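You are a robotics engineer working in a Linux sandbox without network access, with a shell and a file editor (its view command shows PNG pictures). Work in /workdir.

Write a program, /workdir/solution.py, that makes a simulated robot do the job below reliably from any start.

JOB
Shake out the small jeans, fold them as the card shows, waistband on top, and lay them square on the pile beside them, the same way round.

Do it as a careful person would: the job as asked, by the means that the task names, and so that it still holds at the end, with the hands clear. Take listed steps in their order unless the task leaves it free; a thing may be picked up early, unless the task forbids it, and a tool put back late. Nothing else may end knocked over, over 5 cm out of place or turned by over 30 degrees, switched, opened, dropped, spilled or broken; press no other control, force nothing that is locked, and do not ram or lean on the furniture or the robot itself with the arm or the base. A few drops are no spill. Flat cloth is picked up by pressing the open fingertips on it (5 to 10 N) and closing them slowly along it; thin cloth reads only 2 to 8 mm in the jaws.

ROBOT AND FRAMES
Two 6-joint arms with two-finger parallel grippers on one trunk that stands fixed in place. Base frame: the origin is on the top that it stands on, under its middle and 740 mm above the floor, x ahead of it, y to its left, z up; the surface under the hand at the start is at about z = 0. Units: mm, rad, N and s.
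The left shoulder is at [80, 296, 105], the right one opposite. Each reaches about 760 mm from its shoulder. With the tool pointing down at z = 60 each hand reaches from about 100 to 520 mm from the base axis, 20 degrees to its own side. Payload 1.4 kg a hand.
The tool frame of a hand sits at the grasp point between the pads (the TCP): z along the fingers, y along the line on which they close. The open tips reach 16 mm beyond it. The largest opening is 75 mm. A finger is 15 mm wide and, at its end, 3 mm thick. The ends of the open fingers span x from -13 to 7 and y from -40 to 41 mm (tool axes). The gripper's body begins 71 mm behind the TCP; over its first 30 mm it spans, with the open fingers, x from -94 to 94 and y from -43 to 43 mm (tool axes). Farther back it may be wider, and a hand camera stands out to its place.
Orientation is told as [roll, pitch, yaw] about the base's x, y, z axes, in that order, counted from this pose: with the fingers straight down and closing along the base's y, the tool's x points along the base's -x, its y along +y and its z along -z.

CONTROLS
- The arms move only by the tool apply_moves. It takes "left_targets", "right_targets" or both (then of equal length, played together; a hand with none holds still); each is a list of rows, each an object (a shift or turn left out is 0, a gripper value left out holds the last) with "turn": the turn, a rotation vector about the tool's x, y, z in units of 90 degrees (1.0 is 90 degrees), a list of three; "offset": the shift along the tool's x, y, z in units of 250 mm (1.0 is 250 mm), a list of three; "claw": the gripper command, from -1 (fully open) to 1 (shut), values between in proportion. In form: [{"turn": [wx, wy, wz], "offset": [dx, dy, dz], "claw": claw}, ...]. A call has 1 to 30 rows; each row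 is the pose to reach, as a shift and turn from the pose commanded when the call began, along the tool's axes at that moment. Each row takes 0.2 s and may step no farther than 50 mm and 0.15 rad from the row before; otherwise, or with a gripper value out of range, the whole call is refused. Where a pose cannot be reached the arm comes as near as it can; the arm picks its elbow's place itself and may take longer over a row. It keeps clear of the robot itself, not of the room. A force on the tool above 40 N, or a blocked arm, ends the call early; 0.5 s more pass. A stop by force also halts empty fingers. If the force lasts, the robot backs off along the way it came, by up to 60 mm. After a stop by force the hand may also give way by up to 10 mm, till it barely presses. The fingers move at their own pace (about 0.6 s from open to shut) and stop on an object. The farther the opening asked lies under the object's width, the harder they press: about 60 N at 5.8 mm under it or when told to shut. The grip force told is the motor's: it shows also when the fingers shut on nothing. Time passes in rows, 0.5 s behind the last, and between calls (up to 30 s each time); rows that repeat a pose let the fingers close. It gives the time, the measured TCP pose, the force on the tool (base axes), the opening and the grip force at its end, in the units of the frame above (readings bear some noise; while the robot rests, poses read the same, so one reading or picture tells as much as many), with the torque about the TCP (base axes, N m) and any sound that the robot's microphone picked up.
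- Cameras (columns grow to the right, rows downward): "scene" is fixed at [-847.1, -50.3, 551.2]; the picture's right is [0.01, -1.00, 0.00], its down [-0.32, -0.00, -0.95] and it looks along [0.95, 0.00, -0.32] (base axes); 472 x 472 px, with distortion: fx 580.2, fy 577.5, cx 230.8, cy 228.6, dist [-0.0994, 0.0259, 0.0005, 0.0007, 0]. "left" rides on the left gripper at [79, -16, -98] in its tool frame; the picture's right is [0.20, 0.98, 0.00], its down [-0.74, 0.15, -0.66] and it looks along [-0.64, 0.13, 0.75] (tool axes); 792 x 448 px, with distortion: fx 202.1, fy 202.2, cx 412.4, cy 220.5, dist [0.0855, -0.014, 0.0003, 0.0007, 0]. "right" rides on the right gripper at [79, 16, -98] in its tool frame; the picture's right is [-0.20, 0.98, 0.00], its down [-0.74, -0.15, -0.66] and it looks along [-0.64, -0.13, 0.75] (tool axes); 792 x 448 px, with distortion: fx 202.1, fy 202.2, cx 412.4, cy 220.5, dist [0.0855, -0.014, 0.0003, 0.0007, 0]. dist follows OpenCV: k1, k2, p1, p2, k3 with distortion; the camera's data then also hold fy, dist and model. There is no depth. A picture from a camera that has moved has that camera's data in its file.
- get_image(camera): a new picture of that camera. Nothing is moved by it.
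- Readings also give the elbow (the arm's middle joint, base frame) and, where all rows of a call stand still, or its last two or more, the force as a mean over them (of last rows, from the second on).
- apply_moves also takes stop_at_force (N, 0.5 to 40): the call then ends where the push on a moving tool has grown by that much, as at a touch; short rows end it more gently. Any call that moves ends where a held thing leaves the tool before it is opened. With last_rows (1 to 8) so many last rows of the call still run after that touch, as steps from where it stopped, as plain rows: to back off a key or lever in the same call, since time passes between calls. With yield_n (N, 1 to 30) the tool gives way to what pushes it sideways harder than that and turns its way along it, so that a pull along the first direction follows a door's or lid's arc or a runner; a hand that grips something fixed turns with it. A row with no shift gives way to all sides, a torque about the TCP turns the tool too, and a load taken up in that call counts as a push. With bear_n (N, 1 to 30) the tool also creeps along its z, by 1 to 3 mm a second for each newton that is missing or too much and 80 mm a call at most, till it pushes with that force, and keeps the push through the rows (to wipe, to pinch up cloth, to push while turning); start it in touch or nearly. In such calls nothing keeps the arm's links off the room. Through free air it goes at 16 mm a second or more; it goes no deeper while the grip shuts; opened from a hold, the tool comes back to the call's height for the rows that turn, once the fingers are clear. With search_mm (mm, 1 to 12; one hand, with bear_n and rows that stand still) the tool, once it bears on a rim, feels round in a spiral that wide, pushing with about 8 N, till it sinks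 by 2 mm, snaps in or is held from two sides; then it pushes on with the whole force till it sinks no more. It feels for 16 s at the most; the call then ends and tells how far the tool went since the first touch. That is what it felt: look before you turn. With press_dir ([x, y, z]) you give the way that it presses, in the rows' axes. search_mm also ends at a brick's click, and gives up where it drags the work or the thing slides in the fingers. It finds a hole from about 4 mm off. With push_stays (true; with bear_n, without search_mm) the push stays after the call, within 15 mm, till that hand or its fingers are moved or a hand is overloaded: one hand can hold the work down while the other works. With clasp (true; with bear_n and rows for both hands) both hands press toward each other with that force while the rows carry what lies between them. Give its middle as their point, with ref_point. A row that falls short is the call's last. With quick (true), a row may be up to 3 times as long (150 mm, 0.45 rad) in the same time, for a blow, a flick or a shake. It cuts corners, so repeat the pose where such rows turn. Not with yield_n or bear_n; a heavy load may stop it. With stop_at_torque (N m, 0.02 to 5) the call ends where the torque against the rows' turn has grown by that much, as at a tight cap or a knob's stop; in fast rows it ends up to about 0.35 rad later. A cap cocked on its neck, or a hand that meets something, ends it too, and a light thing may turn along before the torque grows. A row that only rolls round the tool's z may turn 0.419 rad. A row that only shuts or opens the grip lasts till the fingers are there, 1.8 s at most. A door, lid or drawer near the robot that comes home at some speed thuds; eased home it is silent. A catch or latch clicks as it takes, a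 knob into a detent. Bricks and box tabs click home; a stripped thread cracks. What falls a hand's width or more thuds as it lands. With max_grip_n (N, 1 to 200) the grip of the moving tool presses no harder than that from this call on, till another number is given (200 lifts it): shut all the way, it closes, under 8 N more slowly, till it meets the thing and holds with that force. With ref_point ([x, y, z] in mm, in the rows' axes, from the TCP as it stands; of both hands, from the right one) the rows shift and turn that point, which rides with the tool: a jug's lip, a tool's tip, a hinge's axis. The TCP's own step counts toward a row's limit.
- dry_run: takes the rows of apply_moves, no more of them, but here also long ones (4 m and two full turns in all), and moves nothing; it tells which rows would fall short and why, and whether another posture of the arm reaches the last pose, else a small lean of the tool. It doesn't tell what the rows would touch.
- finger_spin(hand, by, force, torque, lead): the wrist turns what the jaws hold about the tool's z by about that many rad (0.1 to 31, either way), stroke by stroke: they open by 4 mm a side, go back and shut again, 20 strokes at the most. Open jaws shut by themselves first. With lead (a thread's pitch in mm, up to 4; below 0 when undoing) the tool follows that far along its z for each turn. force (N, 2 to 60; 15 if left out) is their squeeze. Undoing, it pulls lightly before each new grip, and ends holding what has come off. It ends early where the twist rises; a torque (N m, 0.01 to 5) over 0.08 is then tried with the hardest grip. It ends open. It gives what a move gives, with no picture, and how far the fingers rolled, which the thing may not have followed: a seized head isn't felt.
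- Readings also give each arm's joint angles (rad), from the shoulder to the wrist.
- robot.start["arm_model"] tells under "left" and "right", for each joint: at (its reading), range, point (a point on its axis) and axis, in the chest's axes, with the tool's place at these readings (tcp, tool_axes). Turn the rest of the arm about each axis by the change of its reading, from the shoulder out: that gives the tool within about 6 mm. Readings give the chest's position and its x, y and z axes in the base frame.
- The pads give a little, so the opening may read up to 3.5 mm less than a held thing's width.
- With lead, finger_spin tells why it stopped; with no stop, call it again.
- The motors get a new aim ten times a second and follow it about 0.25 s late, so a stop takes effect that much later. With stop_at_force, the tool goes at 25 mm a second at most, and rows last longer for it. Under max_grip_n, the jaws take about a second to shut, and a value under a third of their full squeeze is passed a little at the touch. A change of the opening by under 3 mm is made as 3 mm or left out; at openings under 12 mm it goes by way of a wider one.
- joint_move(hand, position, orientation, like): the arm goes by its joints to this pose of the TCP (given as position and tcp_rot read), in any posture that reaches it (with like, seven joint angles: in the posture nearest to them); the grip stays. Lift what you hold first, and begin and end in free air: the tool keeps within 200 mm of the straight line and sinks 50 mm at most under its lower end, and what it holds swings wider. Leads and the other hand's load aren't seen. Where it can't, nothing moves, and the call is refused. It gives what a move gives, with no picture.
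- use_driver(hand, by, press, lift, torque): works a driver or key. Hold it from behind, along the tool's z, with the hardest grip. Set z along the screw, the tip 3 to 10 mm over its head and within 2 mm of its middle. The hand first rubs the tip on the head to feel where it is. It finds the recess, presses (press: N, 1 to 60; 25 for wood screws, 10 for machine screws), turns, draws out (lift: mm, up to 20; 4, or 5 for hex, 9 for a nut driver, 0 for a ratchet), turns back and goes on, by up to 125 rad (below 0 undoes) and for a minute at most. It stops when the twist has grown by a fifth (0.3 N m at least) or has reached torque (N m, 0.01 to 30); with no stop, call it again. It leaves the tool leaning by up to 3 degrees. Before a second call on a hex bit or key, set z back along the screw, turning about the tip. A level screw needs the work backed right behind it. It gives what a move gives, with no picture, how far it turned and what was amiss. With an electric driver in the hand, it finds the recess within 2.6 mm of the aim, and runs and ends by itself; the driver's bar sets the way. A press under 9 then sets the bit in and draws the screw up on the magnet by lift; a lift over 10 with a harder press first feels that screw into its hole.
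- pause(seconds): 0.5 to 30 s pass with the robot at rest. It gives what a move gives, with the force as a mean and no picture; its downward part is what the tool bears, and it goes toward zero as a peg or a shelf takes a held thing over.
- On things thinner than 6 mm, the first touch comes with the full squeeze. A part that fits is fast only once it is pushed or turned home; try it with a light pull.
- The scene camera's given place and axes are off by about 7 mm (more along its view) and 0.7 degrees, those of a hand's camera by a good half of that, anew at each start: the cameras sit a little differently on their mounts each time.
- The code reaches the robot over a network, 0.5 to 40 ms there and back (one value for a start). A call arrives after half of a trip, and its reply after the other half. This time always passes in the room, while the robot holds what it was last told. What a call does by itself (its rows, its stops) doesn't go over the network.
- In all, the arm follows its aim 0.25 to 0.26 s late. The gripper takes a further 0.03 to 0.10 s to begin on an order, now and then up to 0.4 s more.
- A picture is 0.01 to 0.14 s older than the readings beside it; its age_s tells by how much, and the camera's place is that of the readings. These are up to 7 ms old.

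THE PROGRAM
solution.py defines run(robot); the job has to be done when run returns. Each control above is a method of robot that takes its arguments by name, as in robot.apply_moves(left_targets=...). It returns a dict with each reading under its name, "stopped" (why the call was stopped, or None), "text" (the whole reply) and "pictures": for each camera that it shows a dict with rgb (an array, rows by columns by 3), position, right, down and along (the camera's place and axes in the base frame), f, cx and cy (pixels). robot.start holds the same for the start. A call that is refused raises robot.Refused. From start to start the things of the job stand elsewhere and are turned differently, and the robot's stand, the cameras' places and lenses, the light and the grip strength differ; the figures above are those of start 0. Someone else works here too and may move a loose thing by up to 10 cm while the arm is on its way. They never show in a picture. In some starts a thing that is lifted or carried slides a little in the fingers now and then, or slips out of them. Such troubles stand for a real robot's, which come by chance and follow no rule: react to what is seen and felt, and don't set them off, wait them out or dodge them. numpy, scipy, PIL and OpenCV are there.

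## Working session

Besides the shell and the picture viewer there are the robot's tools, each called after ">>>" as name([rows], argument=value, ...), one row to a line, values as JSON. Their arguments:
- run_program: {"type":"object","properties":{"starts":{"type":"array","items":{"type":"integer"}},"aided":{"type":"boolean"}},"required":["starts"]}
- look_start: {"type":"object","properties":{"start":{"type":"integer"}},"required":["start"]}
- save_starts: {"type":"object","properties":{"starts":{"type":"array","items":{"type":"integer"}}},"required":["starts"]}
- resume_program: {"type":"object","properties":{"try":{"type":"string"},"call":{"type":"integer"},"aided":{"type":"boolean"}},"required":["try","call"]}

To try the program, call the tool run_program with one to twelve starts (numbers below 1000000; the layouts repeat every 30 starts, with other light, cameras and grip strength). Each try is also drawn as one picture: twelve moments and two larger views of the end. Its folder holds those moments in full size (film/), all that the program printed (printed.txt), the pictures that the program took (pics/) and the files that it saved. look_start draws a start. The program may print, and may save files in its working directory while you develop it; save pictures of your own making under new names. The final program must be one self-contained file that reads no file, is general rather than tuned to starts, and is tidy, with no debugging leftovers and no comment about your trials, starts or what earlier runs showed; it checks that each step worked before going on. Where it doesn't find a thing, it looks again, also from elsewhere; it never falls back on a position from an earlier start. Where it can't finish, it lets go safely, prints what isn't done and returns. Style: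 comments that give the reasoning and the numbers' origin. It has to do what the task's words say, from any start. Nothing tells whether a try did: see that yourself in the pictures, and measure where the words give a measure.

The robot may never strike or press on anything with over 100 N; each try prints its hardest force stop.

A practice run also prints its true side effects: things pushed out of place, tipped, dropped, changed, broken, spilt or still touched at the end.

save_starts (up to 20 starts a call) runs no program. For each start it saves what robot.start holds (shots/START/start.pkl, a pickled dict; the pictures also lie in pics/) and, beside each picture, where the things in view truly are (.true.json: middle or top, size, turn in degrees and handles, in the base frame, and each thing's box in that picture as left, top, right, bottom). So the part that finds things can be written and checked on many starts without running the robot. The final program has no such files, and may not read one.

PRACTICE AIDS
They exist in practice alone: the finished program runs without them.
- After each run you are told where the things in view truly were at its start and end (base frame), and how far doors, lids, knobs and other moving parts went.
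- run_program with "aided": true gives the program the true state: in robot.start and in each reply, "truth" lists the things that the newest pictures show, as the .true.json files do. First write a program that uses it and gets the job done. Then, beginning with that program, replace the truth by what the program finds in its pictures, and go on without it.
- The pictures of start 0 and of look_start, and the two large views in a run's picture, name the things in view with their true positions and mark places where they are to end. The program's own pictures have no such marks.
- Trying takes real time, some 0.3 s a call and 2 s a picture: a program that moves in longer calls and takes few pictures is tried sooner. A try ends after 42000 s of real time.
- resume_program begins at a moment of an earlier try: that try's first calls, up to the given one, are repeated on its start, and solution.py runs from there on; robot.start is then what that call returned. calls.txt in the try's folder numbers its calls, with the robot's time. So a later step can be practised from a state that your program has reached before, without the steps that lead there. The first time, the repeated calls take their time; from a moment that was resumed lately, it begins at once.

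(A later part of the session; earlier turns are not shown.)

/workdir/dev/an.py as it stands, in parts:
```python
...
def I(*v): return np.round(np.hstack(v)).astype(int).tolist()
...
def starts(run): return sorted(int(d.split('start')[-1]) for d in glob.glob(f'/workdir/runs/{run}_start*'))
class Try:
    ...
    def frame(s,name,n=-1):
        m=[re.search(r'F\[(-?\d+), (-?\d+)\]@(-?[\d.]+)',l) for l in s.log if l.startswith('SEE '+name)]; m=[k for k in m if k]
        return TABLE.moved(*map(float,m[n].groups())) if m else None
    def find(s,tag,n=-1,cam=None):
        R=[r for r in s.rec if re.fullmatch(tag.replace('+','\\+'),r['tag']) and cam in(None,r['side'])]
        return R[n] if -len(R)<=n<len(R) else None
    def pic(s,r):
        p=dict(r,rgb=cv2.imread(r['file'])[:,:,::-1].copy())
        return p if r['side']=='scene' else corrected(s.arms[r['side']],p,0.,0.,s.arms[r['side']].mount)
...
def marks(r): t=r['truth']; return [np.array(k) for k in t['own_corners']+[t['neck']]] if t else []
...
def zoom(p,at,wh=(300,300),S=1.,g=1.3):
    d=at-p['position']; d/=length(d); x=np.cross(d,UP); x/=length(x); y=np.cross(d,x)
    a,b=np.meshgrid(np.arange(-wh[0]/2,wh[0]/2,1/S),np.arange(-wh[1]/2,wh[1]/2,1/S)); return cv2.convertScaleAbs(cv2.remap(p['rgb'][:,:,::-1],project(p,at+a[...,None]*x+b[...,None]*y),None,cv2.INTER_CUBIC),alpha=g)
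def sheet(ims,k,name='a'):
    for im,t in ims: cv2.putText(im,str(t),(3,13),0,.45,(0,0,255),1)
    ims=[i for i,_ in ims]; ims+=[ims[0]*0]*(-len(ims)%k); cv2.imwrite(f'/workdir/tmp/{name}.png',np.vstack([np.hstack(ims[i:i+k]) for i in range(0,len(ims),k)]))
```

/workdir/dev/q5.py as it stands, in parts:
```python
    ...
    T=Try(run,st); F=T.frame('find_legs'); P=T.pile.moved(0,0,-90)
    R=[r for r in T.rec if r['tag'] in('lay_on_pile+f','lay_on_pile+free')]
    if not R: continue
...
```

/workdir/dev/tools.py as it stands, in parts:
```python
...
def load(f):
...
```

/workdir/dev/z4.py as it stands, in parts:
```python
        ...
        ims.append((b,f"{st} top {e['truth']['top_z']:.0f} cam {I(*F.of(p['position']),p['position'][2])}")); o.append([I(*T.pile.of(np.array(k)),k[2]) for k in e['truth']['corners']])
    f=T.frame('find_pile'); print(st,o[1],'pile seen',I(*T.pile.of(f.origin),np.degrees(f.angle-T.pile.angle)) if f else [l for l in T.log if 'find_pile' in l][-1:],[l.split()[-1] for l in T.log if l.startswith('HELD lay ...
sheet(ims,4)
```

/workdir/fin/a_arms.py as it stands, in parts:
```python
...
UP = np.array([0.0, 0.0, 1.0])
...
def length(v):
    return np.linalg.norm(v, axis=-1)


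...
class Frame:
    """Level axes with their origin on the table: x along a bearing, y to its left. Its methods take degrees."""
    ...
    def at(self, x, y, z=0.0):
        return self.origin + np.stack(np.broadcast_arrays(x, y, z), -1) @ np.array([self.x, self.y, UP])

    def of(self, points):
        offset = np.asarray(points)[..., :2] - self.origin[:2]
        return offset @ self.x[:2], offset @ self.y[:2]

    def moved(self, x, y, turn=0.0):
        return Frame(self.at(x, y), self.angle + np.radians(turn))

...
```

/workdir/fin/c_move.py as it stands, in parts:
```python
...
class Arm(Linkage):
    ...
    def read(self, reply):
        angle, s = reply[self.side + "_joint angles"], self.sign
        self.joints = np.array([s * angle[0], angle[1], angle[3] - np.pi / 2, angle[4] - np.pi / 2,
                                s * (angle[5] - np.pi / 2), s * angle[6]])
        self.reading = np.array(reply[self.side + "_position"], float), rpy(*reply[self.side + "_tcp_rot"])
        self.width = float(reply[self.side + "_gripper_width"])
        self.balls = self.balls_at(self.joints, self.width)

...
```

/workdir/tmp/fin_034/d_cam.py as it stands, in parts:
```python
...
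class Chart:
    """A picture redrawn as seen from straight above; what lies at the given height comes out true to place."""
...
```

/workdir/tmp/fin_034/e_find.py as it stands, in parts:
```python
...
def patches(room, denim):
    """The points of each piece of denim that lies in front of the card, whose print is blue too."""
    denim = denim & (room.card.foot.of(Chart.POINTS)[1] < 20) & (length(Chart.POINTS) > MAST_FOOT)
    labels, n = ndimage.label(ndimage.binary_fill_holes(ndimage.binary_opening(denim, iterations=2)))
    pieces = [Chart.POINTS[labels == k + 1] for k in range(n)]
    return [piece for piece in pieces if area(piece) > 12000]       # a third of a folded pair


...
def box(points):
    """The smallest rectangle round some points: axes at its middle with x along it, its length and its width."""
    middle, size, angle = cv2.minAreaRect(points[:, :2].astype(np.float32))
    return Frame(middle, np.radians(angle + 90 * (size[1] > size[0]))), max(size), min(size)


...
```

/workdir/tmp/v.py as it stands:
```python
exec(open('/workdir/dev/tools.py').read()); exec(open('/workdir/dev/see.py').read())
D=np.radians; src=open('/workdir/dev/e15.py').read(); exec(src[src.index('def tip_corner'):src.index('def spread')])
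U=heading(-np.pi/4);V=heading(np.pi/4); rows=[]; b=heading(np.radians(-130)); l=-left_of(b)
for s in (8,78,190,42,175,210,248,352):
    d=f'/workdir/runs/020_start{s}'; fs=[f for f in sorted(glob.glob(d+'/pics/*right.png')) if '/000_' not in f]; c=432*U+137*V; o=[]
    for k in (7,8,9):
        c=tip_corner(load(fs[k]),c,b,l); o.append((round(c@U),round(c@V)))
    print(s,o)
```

```bash
cd /workdir; cat dev/z3.py; cat dev/z1.py; cat dev/an.py; cat dev/y10.py; ls; ls runs 2>/dev/null | tail -3
```

```text
exec(open('/workdir/dev/an.py').read())
run=sys.argv[1]; ims=[]
for st in sys.argv[2:]:
    T=Try(run,st); band=MEETING
    ims.append((zoom(T.pic(T.find('grip_flat+f',-4,'left')),band.at(0,0,170),(400,400),.55),f'{st} L before'))
    for n in (-2,-1): ims.append((cv2.resize(cv2.convertScaleAbs(cv2.imread(T.find('grip_flat+sq',n,'right')['file'])[::-1,::-1][:,150:598],alpha=1.5),(220,220)),f'R {n}'))
    ims.append((zoom(T.pic(T.find('grip_flat+sq',-2,'left')),band.at(30,0,200),(300,300),220/300),f'L -2'))
    ims.append((zoom(T.pic(T.find('grip_flat+sq',-1,'left')),band.at(30,0,200),(300,300),220/300),f'L -1'))
    ims.append((cv2.resize(cv2.convertScaleAbs(cv2.imread(T.find('draw_out+hang',0,'right')['file'])[::-1,::-1][:,150:598],alpha=1.5),(220,220)),'R hang'))
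    r=T.find('draw_out+hang',0,'left'); ims.append((zoom(T.pic(r),r['tip']-260*UP,(600,600),220/600),'hang'))
ims=[(cv2.resize(i,(220,220)),t) for i,t in ims]
sheet(ims,7)
# z1.py RUN : widths and end state
exec(open('/workdir/dev/an.py').read())
for run in sys.argv[1:]:
  for st in starts(run):
    T=Try(run,st); w=lambda tag,n:(T.find(tag,n) or {}).get('width'); h=T.find('hoist+f',0)
    o='%s %4d w %s %s %s'%(run,st,w('join_corners',0),w('join_corners+f',3),w('hoist+f',0))+(' AB %d'%length(marks(h)[2]-marks(h)[3]) if h and h['truth'] else '')
    e=[l for l in T.log if l.startswith('END')]
    if e and e[0][4:]!='None':
        t=eval(e[-1][4:]); c=np.array(t['corners']); m,a,b=box(c); o+=' | size %d x %d at %s turn %.0f top %d'%(a,b,I(*T.pile.of(m.origin)),(np.degrees(m.angle-T.pile.angle)+90)%180-90,t['top_z'])+' neck %s B %s'%(I(*T.pile.of(t['neck'])),I(*T.pile.of(t['own_corners'][2])))
    print(o)
import sys,os,glob,pickle,re
for f in sorted(glob.glob('/workdir/fin/*.py')): exec(open(f).read())
np.set_printoptions(precision=1,suppress=True,linewidth=200)
def I(*v): return np.round(np.hstack(v)).astype(int).tolist()
def uvz(p,F=TABLE): p=np.r_[p,0][:3]; return I(*F.of(p),p[2])
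def starts(run): return sorted(int(d.split('start')[-1]) for d in glob.glob(f'/workdir/runs/{run}_start*'))
class Try:
    def __init__(s,run,st):
        s.d=f'/workdir/runs/{run}_start{st}'; s.st=st; s.rec,cal=pickle.load(open(s.d+'/rec.pkl','rb')); s.arms={}
        for k,v in cal.items(): a=s.arms[k]=Linkage(k); a.bias,a.shift,a.mount=v
        fs={c:sorted(glob.glob(f'{s.d}/pics/*_{c}.png'))[1:] for c in('left','right','scene')}
        for r in s.rec: r['file']=fs[r['side']].pop(0) if fs[r['side']] else None
        s.log=open(s.d+'/log.txt').read().split('\n'); s.room=Room()
        c=s.frame('find_card'); s.room.card=Card(c,230.) if c else s.room.card
        L=int(st)%30; s.pile=Frame([459,-445.] if L==0 else [529,-516.] if L in(8,12,20) else [494,-481.],np.pi/4); s.room.pile=Pile(s.pile,236,184,69)
    def frame(s,name,n=-1):
        m=[re.search(r'F\[(-?\d+), (-?\d+)\]@(-?[\d.]+)',l) for l in s.log if l.startswith('SEE '+name)]; m=[k for k in m if k]
        return TABLE.moved(*map(float,m[n].groups())) if m else None
    def find(s,tag,n=-1,cam=None):
        R=[r for r in s.rec if re.fullmatch(tag.replace('+','\\+'),r['tag']) and cam in(None,r['side'])]
        return R[n] if -len(R)<=n<len(R) else None
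    def pic(s,r):
        p=dict(r,rgb=cv2.imread(r['file'])[:,:,::-1].copy())
        return p if r['side']=='scene' else corrected(s.arms[r['side']],p,0.,0.,s.arms[r['side']].mount)
def project(p,P): return pixels(p,(P-p['position'])@axes_of(p).T).astype(np.float32)
COL=[(0,255,0),(255,255,0),(0,0,255),(255,0,255),(0,255,255)]
def marks(r): t=r['truth']; return [np.array(k) for k in t['own_corners']+[t['neck']]] if t else []
def view(p,F,xs,ys,z,S=1.,g=1.3,mark=True):
    a,b=np.meshgrid(np.arange(*xs,1/S),np.arange(ys[1],ys[0],-1/S)); im=cv2.convertScaleAbs(cv2.remap(p['rgb'][:,:,::-1],project(p,F.at(a,b,z)),None,cv2.INTER_CUBIC),alpha=g)
    for k,c in zip(marks(p) if mark else [],COL): x,y=F.of(k); cv2.circle(im,(int((x-xs[0])*S),int((ys[1]-y)*S)),2,c,-1)
    return im
def zoom(p,at,wh=(300,300),S=1.,g=1.3):
    d=at-p['position']; d/=length(d); x=np.cross(d,UP); x/=length(x); y=np.cross(d,x)
    a,b=np.meshgrid(np.arange(-wh[0]/2,wh[0]/2,1/S),np.arange(-wh[1]/2,wh[1]/2,1/S)); return cv2.convertScaleAbs(cv2.remap(p['rgb'][:,:,::-1],project(p,at+a[...,None]*x+b[...,None]*y),None,cv2.INTER_CUBIC),alpha=g)
def sheet(ims,k,name='a'):
    for im,t in ims: cv2.putText(im,str(t),(3,13),0,.45,(0,0,255),1)
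    ims=[i for i,_ in ims]; ims+=[ims[0]*0]*(-len(ims)%k); cv2.imwrite(f'/workdir/tmp/{name}.png',np.vstack([np.hstack(ims[i:i+k]) for i in range(0,len(ims),k)]))
exec(open('/workdir/dev/an.py').read())
run=sys.argv[1]
for st in starts(run):
    T=Try(run,st); out=[]
    for tag,n in [s.split(':') for s in sys.argv[2].split(',')]:
        r=T.find(tag,int(n),'left')
        if r is None or not r['truth']: continue
        R=r['turn']; out.append(' '.join('%4d%4d%4d'%tuple(I(((k-r['tip'])@R)[[2,1,0]]*[1,1,-1])) for k in marks(r)[2:]))
    print('%3d'%st,' | '.join(out))
__pycache__
dev
fin
pics
runs
shots
solution.py
start0
tmp
036_start32
036_start352
036_start83
```

```bash
cd /workdir; python3 dev/z3.py 036 134 27 200 261
```

```text
(no output)
```

View /workdir/tmp/a.png

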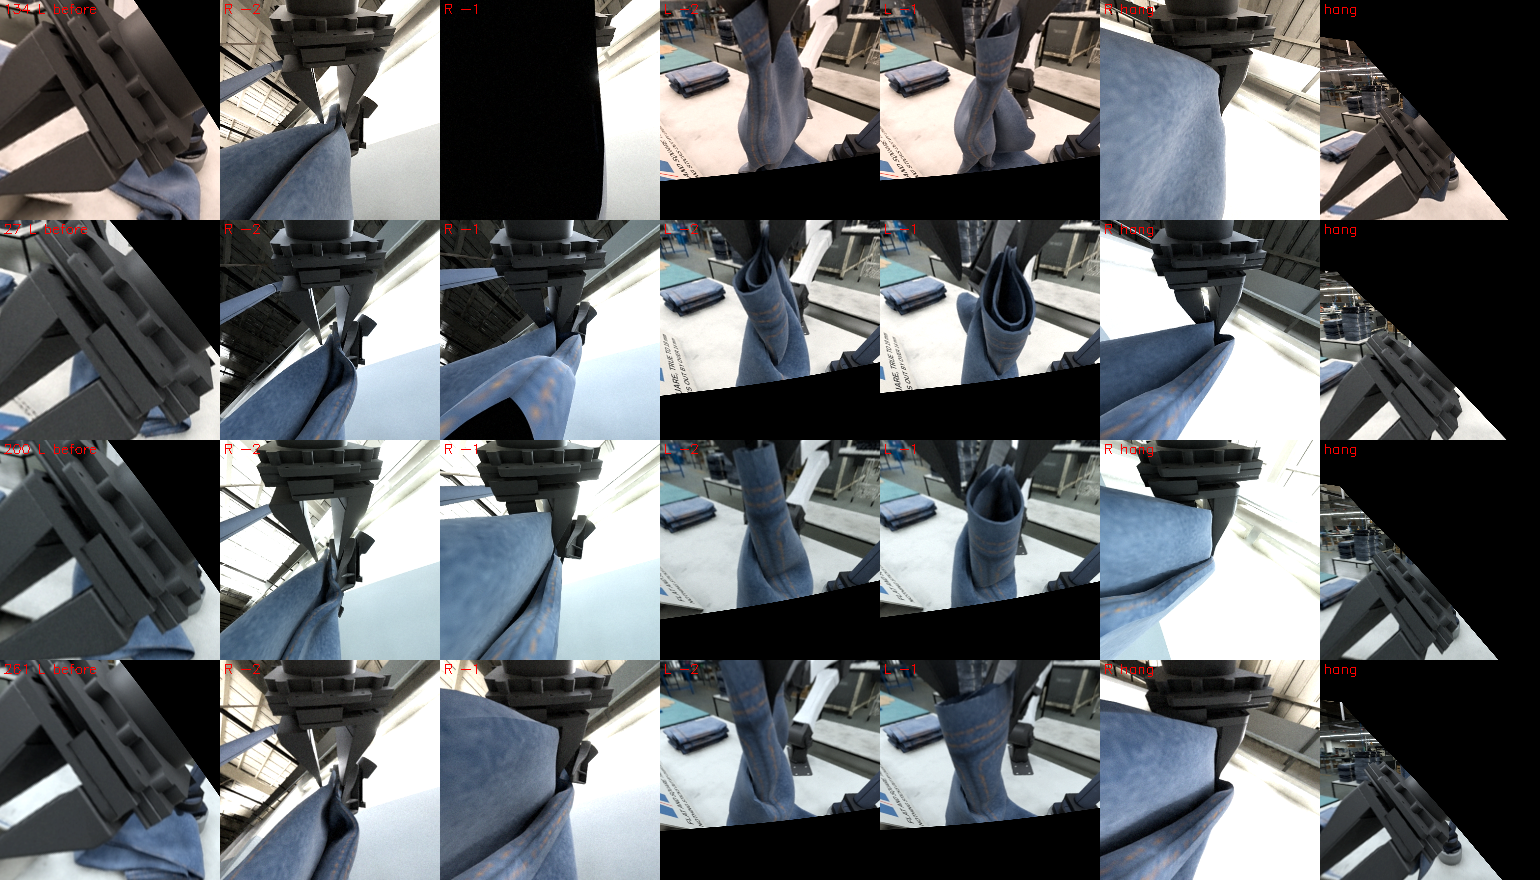

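```bash
cd /workdir; cat dev/z2.py; cat dev/v.py; python3 dev/z2.py 036 32 105 134 282 305 352; grep "plan grip_flat\|plan hoist\|plan lay_on" runs/036_start134/log.txt | cut -c1-250
```

```text
# z2.py RUN [starts]: fold state + end state sheets
exec(open('/workdir/dev/an.py').read())
run=sys.argv[1]; ims=[]; S=float(os.environ.get('S',.62))
for st in sys.argv[2:] or starts(run):
    T=Try(run,st); r=T.find('lay_on_pile.look_at_jeans',0); e=T.find('(after_run|inspect.*)',-1,'right')
    if r is None: continue
    a=view(T.pic(r),T.frame('find_legs'),(-25,445),(-65,215),20,S)
    b=view(T.pic(e or r),T.pile.moved(0,0,180),(-165,165),(-140,140),102,S); cv2.rectangle(b,I(47*S,55*S),I(283*S,225*S),(0,255,255),1)
    ims.append((np.hstack([a,b]),st))
sheet(ims,3)
# v.py RUN "tag:n:cam,..." FRAME x0,x1,y0,y1,z S K [starts]   FRAME: T table, P pile, or a finder's name; Z = zoom at u,v,z,w,h
exec(open('/workdir/dev/an.py').read())
run,specs,fr,b,S,K=sys.argv[1:7]; b=list(map(float,b.split(','))); S=float(S); ims=[]
for st in sys.argv[7:] or starts(run):
    T=Try(run,st)
    for spec in specs.split(','):
        tag,n,cam=(spec.split(':')+[None])[:3]; r=T.find(tag,int(n),cam); F=TABLE if fr in 'TZ' else T.pile.moved(0,0,-90) if fr=='P' else T.frame(fr)
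        if r is None or F is None: continue
        im=zoom(T.pic(r),TABLE.at(*b[:3]),b[3:],S) if fr=='Z' else view(T.pic(r),F,b[:2],b[2:4],b[4],S,mark=not os.environ.get('NOMARK'))
        if fr=='P': cv2.rectangle(im,I((-92-b[0])*S,(b[3]-118)*S),I((92-b[0])*S,(b[3]+118)*S),(0,255,255),1)
        ims.append((im,f'{st} {n}'))
sheet(ims,int(K),os.environ.get('O','a'))
  plan hoist gap [46] tip [0, 0, 0, 0, 0] turn ['3/2/3', '8/10/12', '9/12/11', '0/1/1', '5/10/11']
  plan grip_flat gap [111] tip [0, 0, 0] turn ['2/4/3', '6/7/9', '2/10/10']
  plan grip_flat gap [58] tip [0, 0, 0, 0, 0, 0] turn ['1/1/2', '0/0/1', '1/0/1', '3/1/3', '0/1/1', '2/1/2']
  plan grip_flat gap [60] tip [0, 0, 0, 0, 0] turn ['4/8/8', '4/3/5', '3/0/3', '3/1/3', '1/1/2']
  plan grip_flat gap [21] tip [0, 0] turn ['1/2/2', '4/19/19']
  plan lay_on_pile.pinch gap [22] tip [0, 0, 0, 0, 0, 0, 0, 0, 0, 0, 0, 0, 0, 0, 0, 0, 0] turn ['4/0/4', '0/0/0', '0/0/0', '1/0/1', '1/1/1', '3/3/4', '1/5/5', '14/1/14', '15/3/16', '6/2/6', '4/1/4', '12/2/12', '17/7/18', '19/8/21', '21/9/23', '28/12/
```

View /workdir/tmp/a.png

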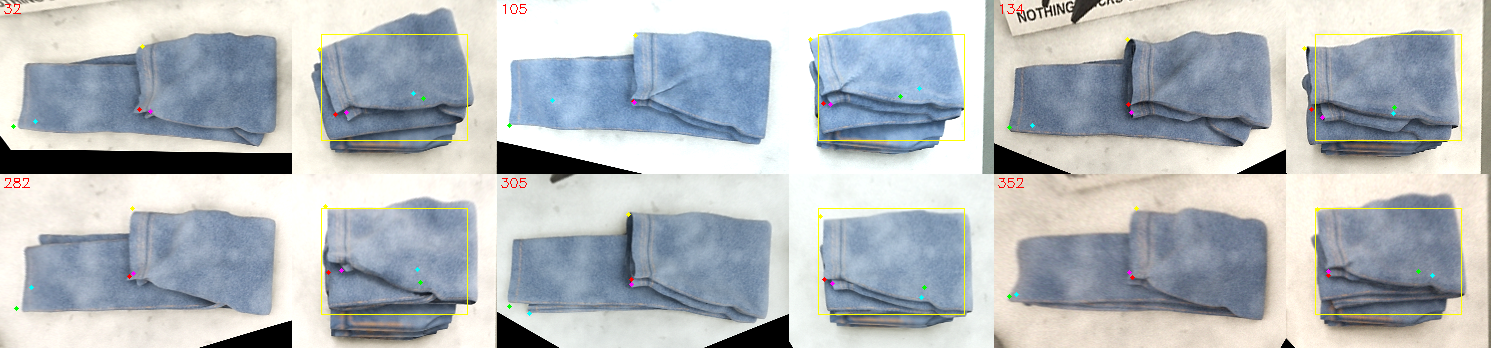

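```bash
cd /workdir; grep "^END" runs/036_start305/log.txt | tail -1; cat > dev/z5.py <<'E'
# z5.py RUN starts: pinch and landing numbers
exec(open('/workdir/dev/an.py').read())
run=sys.argv[1]
for st in sys.argv[2:] or starts(run):
    T=Try(run,st); band=T.frame('find_band'); legs=T.frame('find_legs'); P=T.pile; seen=T.frame('find_pile')
    r=T.find('lay_on_pile.look_at_jeans',-1)
    if r is None or band is None: continue
    lean=lambda r:np.degrees(np.arcsin(abs(r['turn'][2,0])))
    s=T.find('lay_on_pile.stroke+shut',-1); h=T.find('lay_on_pile+f',0); d=T.find('lay_on_pile+f',1); e=T.find('(after_run|inspect.*)',0,'right')
    o='%4s band in legs %s @%.0f'%(st,I(*legs.of(band.origin)),np.degrees(band.angle-legs.angle))
    if r['truth']: o+=' true y %s'%I(np.sort(band.of(np.array(r['truth']['corners']))[1]))
    o+=' tip %s lean %.0f %.0f %.0f'%(I(*band.of(s['tip'])),lean(s),lean(h),lean(d))+' land %s seen %s@%.0f'%(I(*P.of(d['tip'])),I(*P.of(seen.origin)),np.degrees(seen.angle-P.angle))
    if e and e['truth']: m,a,b=box(np.array(e['truth']['corners'])); o+=' end %s@%.0f %dx%d'%(I(*P.of(m.origin)),(np.degrees(m.angle-P.angle)+90)%180-90,a,b)
    print(o)
E
python3 dev/z5.py 036
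```

```text
END {'name': 'small jeans', 'centre': [494.0, -478.0, 92.0], 'corners': [[517.0, -353.0, 89.0], [352.0, -524.0, 94.0], [468.0, -623.0, 96.0], [627.0, -452.0, 93.0]], 'top_z': 122.0, 'own_corners': [[426.0, -489.0, 79.0], [418.0, -474.0, 79.0], [549.0, -383.0, 120.0], [535.0, -388.0, 107.0]], 'lies_open': 0.23, 'neck': [626.0, -451.0, 85.0]}Traceback (most recent call last):
  File "/workdir/dev/z5.py", line 12, in <module>
    o+=' tip %s lean %.0f %.0f %.0f'%(I(*band.of(s['tip'])),lean(s),lean(h),lean(d))+' land %s seen %s@%.0f'%(I(*P.of(d['tip'])),I(*P.of(seen.origin)),np.degrees(seen.angle-P.angle))
                                                 ~^^^^^^^
TypeError: 'NoneType' object is not subscriptable
```

```bash
cd /workdir; grep "^PIC.*lay_on" runs/036_start305/log.txt | cut -c1-100; sed -i "s/lay_on_pile.stroke+shut/lay_on_pile.*+shut/" dev/z5.py;  sed -i "s/    o='%4s band/    if None in (s,h,d): continue\n    o='%4s band/" dev/z5.py; python3 dev/z5.py 036
```

```text
PIC 50 lay_on_pile.look_at_pile right tip [554, 108, 396] w 14.3 [[97, 49, 9], [127, 33, 9], [297, 6
PIC 51 lay_on_pile.look_at_jeans right tip [189, 133, 217] w 14.3 [[97, 49, 9], [127, 33, 9], [297, 
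PIC 52 lay_on_pile.pinch right tip [298, 91, 100] w 14.3 [[97, 49, 9], [127, 33, 9], [297, 65, 38], 
PIC 53 lay_on_pile.pinch+shut right tip [312, 86, 11] w 11.5 [[137, 48, 10], [163, 32, 10], [302, 62
PIC 54 lay_on_pile+f left tip [670, -95, 307] w 10.5 [[655, -62, 136], [641, -76, 151], [648, -92, 3
PIC 55 lay_on_pile+f left tip [680, 111, 102] w 9.9 [[647, -45, 80], [631, -38, 79], [648, 115, 110]
PIC 56 lay_on_pile+free left tip [647, 177, 198] w 41.9 [[647, -45, 79], [631, -40, 79], [656, 119, 
  27 band in legs [201, 111] @359 true y [-112, -109, -4, 130] tip [14, 0] lean 34 43 27 land [102, 3] seen [-3, 6]@0 end [14, 10]@-87 228x224
  32 band in legs [214, 77] @358 true y [-88, -31, 70, 89] tip [18, -7] lean 34 44 26 land [103, 3] seen [-1, 5]@0 end [9, -22]@8 220x174
  83 band in legs [200, 73] @359 true y [-70, -66, 56, 82] tip [16, 0] lean 39 45 28 land [102, -11] seen [-3, -3]@-4 end [12, -12]@2 230x153
 105 band in legs [197, 85] @356 true y [-93, -87, 18, 72] tip [12, 0] lean 19 41 29 land [109, -11] seen [5, -3]@-3 end [10, -17]@10 224x164
 134 band in legs [196, 82] @356 true y [-86, -54, 18, 97] tip [12, 2] lean 30 42 27 land [109, 6] seen [-1, 10]@0 end [14, -6]@1 235x175
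 153 band in legs [230, 68] @369 true y [-97, 22, 95, 106] tip [18, -1] lean 29 43 25 land [91, 4] seen [-5, 6]@0 end [0, -2]@-4 200x188
 200 band in legs [207, 62] @368 true y [-98, 10, 102, 106] tip [16, -3] lean 27 48 28 land [110, 13] seen [0, 16]@0 end [17, 1]@-6 239x196
 210 band in legs [214, 96] @358 true y [-99, -87, 18, 108] tip [20, -2] lean 38 43 28 land [95, -1] seen [-3, 5]@-1 end [7, -24]@7 238x201
 261 band in legs [218, 94] @358 true y [-98, -94, 46, 113] tip [18, 2] lean 33 44 26 land [82, 12] seen [-16, 12]@0 end [-4, 3]@1 219x191
 282 band in legs [184, 76] @359 true y [-81, -79, 27, 72] tip [14, -2] lean 28 48 27 land [97, 1] seen [-12, 5]@0 end [-9, -10]@3 241x149
 305 band in legs [192, 71] @357 true y [-80, -75, 25, 80] tip [12, -3] lean 22 41 24 land [102, 10] seen [-2, 12]@0 end [-5, 1]@3 236x152
 352 band in legs [198, 79] @357 true y [-87, -71, 32, 68] tip [12, 3] lean 20 42 29 land [93, -7] seen [-9, 0]@-2 end [-4, -16]@4 231x153
```

```bash
cd /workdir; cat > dev/z6.py <<'E'
exec(open('/workdir/dev/an.py').read())
run=sys.argv[1]; ims=[]
for st in sys.argv[2:] or starts(run):
    T=Try(run,st); band=T.frame('find_band'); P=T.pile
    r=T.find('lay_on_pile.look_at_jeans',-1); s=T.find('lay_on_pile.*+shut',-1); h=T.find('lay_on_pile+f',0); d=T.find('lay_on_pile+f',1); e=T.find('(after_run|inspect.*)',0,'right')
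    if None in (r,s,h,d): continue
    o='%4s'%st
    for q,tip,F in ((r,s['tip'],band),(h,h['tip'],P.moved(0,0,180)),(d,d['tip'],P.moved(0,0,180)),(e,d['tip'],P.moved(0,0,180))):
        F=Frame(tip,F.angle)
        if q['truth']: o+=' | '+' '.join('%4d'%F.of(k)[1] for k in marks(q)+[np.array(q['truth']['centre'])])
    print(o)
    ims.append((zoom(T.pic(h),h['tip']-110*UP,(330,330),.75,1.5),st))
    ims.append((zoom(T.pic(d),P.at(0,0,110),(330,330),.75,1.5),st))
sheet(ims,6)
E
python3 dev/z6.py 036 32 105 134 282 305 352
```

```text
  32 |  -23  -24  -38  -37   64    7 |   -9   -8  -46  -39   54   15 |  -14   -8  -45  -36   55   18 |  -14   -7  -39  -36   60   19
 105 |  -87  -41  -34  -36   72  -12 |   -2    0  -40  -38   57   14 |  -27  -13  -44  -40   47    6 |  -27  -13  -38  -40   61    7
 134 |  -88  -81  -38  -50   66   -5 |  -26  -31  -33  -43   66    5 |  -28  -36  -37  -43   61    5 |  -28  -37  -31  -43   67    6
 282 |  -78  -44  -24  -19   85    2 |  -19   -3  -27  -13   76   21 |  -33  -13  -28  -14   74   14 |  -34  -13  -23  -16   79   14
 305 |  -77  -87  -23  -31   80   -3 |  -14  -28  -22  -19   81   17 |  -32  -48  -31  -26   63    7 |  -32  -48  -23  -28   74    7
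 352 |  -73  -70  -33  -24   78   -7 |    2  -12  -40  -29   66   10 |  -24  -31  -37  -25   66    8 |  -24  -31  -32  -24   73    8
```

View /workdir/tmp/a.png

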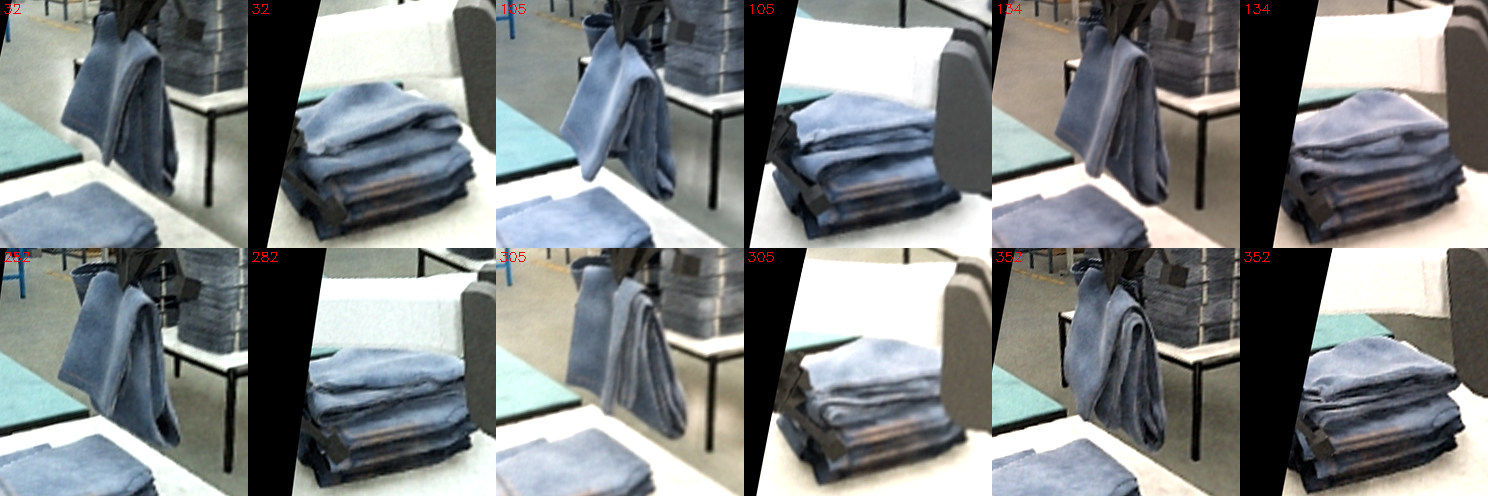

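```bash
cd /workdir; cat > dev/z7.py <<'E'
exec(open('/workdir/dev/an.py').read())
E={}
for run in sys.argv[1:]:
  for st in starts(run):
    T=Try(run,st); r=T.find('lay_on_pile.look_at_pile',-1); P=T.pile
    if r is None or r['file'] is None: continue
    top=float([l for l in T.log if l.startswith('SEE pile_top')][-1].split()[-1]); pic=T.pic(r); o='%s %4d top %d cam %s'%(run,st,top,I(*P.of(pic['position']),pic['position'][2]))
    for name,hs in (('a',(top,)),('b',(top-8,8)),('c',(61,8))):
        pts=min(patches(T.room,np.all([Chart(pic,h).denim for h in hs],0)),key=lambda p:length(p-P.origin).min())
        m,a,b=box(pts); v=[*P.of(m.origin),(np.degrees(m.angle-P.angle)+90)%180-90,a,b,*P.of(pts.mean(0))]; E.setdefault(name,[]).append(v); o+=' | %3d %3d @%2d %d %d (%3d %3d)'%tuple(I(v))
    print(o)
for k,v in E.items(): print(k,np.mean(v,0),np.std(v,0))
E
python3 dev/z7.py 036 034; grep -h -i "pile" runs/036_start305/printed.txt | head; ls runs/036_start305; ls shots | head -40
```

```text
036   27 top 69 cam [10, 223, 500] |  -3   6 @ 0 236 198 ( -4   6) |  -3  -4 @ 0 240 186 ( -5  -5) |  -3  -4 @ 0 240 186 ( -5  -5)
036   32 top 69 cam [-87, 198, 495] |  -1   5 @ 0 236 192 ( -3   3) |   0  -5 @ 0 242 184 ( -9 -10) |   0  -5 @ 0 242 184 ( -9 -10)
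036   83 top 69 cam [17, 194, 529] |  -4  -2 @-4 239 194 ( -2  -6) |  -5 -11 @-4 243 185 ( -7 -17) |  -5 -11 @-4 243 185 ( -7 -17)
036  105 top 72 cam [-113, 196, 504] |   5  -2 @-3 244 195 (  4  -3) |   7 -13 @-4 248 187 (  5 -15) |   7 -14 @-4 250 189 (  5 -16)
036  134 top 69 cam [44, 235, 474] |  -1  10 @ 0 232 198 ( -1   6) |  -1  -2 @-1 238 186 ( -3  -7) |  -1  -2 @-1 238 186 ( -3  -7)
036  153 top 69 cam [-71, 206, 526] |  -5   6 @ 0 236 194 ( -6   3) |  -3  -3 @ 0 240 184 (-13  -9) |  -3  -3 @ 0 240 184 (-13  -9)
036  200 top 81 cam [-75, 227, 330] |   0  16 @ 0 230 202 ( -1  14) |   3  -5 @ 0 236 180 ( -1 -10) |   6 -13 @ 0 246 196 (  2 -17)
036  210 top 66 cam [-21, 142, 437] |  -3   5 @-1 239 187 ( -2   3) |  -2  -1 @-1 245 184 ( -6  -5) |  -3   0 @-2 242 183 ( -6  -4)
036  261 top 69 cam [-185, 224, 420] | -16  12 @ 0 242 198 (-19  10) |  -9   0 @ 0 240 186 (-13  -4) |  -9   0 @ 0 240 186 (-13  -4)
036  282 top 69 cam [-140, 179, 547] | -12   5 @ 0 238 188 (-13   4) |  -9  -2 @ 0 240 182 (-17  -7) |  -9  -2 @ 0 240 182 (-17  -7)
036  305 top 66 cam [51, 236, 487] |  -2  12 @ 0 230 194 ( -9   5) |  -4   1 @ 0 234 184 (-17  -7) |  -3   3 @ 0 232 180 (-17  -6)
036  352 top 69 cam [-243, 161, 373] |  -9   0 @-2 255 187 (-10   0) |   6  -8 @ 0 242 182 (  1 -13) |   6  -8 @ 0 242 182 (  1 -13)
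034   27 top 72 cam [12, 226, 500] |  -5   6 @ 0 236 198 ( -5   5) |  -5  -6 @ 0 240 186 ( -6  -7) |  -5  -7 @ 0 240 188 ( -6  -8)
034   32 top 69 cam [-127, 206, 296] |   1   7 @ 0 244 208 ( -2   3) |   5 -12 @ 0 252 194 ( -2 -19) |   5 -12 @ 0 252 194 ( -2 -19)
034   83 top 69 cam [-152, 114, 444] |  -7   0 @ 0 240 186 ( -7   0) |  -2  -4 @ 0 242 186 ( -4  -6) |  -2  -4 @ 0 242 186 ( -4  -6)
034  105 top 72 cam [-238, 187, 362] |  -7  -4 @-2 263 202 ( -8  -4) |   9 -17 @ 0 248 192 (  4 -21) |  11 -20 @-4 253 193 (  5 -22)
034  134 top 69 cam [-150, 219, 342] |  -3   6 @-2 244 203 ( -5   4) |   3  -9 @ 0 244 188 ( -3 -16) |   3  -9 @ 0 244 188 ( -3 -16)
034  200 top 75 cam [-52, 218, 505] |  -2  10 @ 0 234 194 ( -3   9) |  -1   0 @ 0 236 182 ( -4  -3) |   0  -3 @ 0 242 188 ( -4  -6)
034  261 top 69 cam [-186, 218, 423] | -18  11 @-1 244 197 (-20   8) | -12  -2 @ 0 242 186 (-15  -6) | -12  -2 @ 0 242 186 (-15  -6)
034  282 top 69 cam [-174, 169, 480] | -13   5 @ 0 240 188 (-14   3) |  -7  -3 @ 0 240 184 (-13  -8) |  -7  -3 @ 0 240 184 (-13  -8)
034  305 top 69 cam [-204, 143, 448] | -13   7 @-2 244 184 (-21   2) |  -3   0 @-2 240 182 (-12  -5) |  -3   0 @-2 240 182 (-12  -5)
034  352 top 69 cam [-197, 207, 447] |  -3   4 @-3 247 193 ( -5   2) |   7  -7 @-4 241 183 (  1 -11) |   7  -7 @-4 241 183 (  1 -11)
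a [ -5.6   5.8  -1.  240.6 194.5  -7.1   3.6] [5.7 5.1 1.3 7.6 6.1 6.5 4.5]
b [ -1.4  -5.   -0.7 241.6 185.2  -6.4  -9.5] [5.5 4.6 1.4 4.  3.1 6.4 5. ]
c [ -1.   -5.5  -0.9 242.4 186.2  -6.1 -10. ] [5.9 5.5 1.5 4.5 4.  6.7 5.4]
calls.txt
film
film.png
log.txt
pics
printed.txt
rec.pkl
solution.py
0
1
10
11
12
13
14
15
16
17
18
19
2
20
21
22
23
24
25
26
27
28
29
3
4
5
6
7
8
9
```

```bash
cd /workdir; python3 - <<'E'
import json,glob
for L in (27,2,23,15,14,3,20,0,21,12,5,22):
    f=glob.glob(f'shots/{L}/pics/*scene*.true.json')[0]
    T=json.load(open(f)); T=T if isinstance(T,list) else T.get('things',T)
    print(L,[(t['name'][:14],t.get('middle') or t.get('top') or t.get('centre'),t.get('size'),t.get('turn') or t.get('turn_deg')) for t in T if 'small' not in t['name'] and 'card' not in t['name']])
print(T)
E
grep -h CAL runs/036_start{105,261,83,282}/log.txt
```

```text
27 []
2 []
23 []
15 []
14 []
3 []
20 []
0 []
21 []
12 []
5 []
22 []
[{'name': 'small jeans', 'centre': [228.0, -111.0, 19.0], 'corners': [[79.0, -7.0, 20.0], [234.0, -402.0, 10.0], [333.0, -368.0, 9.0], [286.0, 3.0, 30.0]], 'top_z': 74.0, 'own_corners': [[234.0, -402.0, 10.0], [323.0, -138.0, 5.0], [312.0, -142.0, 8.0], [219.0, -70.0, 2.0]], 'lies_open': 0.39, 'neck': [301.0, -47.0, 3.0], 'box': [198, 267, 349, 314]}, {'name': 'folded small jeans', 'centre': [494.0, -481.0, 64.0], 'size': [186.0, 241.0, 26.0], 'yaw': -45.0, 'tilt': 0, 'foot_top_z': [52.0, 77.0], 'box': [298, 224, 383, 250]}, {'name': 'folded small jeans', 'centre': [484.0, -484.0, 39.0], 'size': [186.0, 241.0, 26.0], 'yaw': -44.0, 'tilt': 0, 'foot_top_z': [24.0, 53.0], 'box': [300, 240, 384, 258]}, {'name': 'jeans folding card', 'centre': [532.0, -91.0, 133.0], 'size': [420.0, 193.0, 265.0], 'yaw': -49.0, 'tilt': 0, 'foot_top_z': [0.0,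 265.0], 'box': [154, 170, 280, 286]}, {'name': 'folded small jeans', 'centre': [495.0, -481.0, 13.0], 'size': [186.0, 241.0, 26.0], 'yaw': -46.0, 'tilt': 0, 'foot_top_z': [-1.0, 27.0], 'box': [298, 248, 383, 265]}]
CAL right True [-0.  -0.1 -0.4  3.  -2.   2.2] [10.9 -7.4 -1.1]
CAL left True [-0.  -0.2  0.2 -2.2 -0.8  1.3] [-11.8   3.9   5.2]
CAL right True [ 0.  -0.2 -0.6 -1.6  0.8  4.5] [-8.8 -1.3 -3.4]
CAL left True [-0.  -0.1  0.5  1.7  0.9 -2. ] [ 9.2 11.8 -3.7]
CAL right True [-0.  -0.4 -0.5  2.  -2.7 -0.3] [ 6.4 -7.5 -5.2]
CAL left True [ 0.   0.4 -0.4  1.7  1.1 -1.1] [ 0.3  3.  -4.4]
CAL right True [-0.  -0.1 -0.5  0.7  0.7 -2.2] [ 0.9  3.6 -5.3]
CAL left True [ 0.   0.2  0.3 -1.8  1.5 -2.4] [-4.1 10.7  1.4]
```

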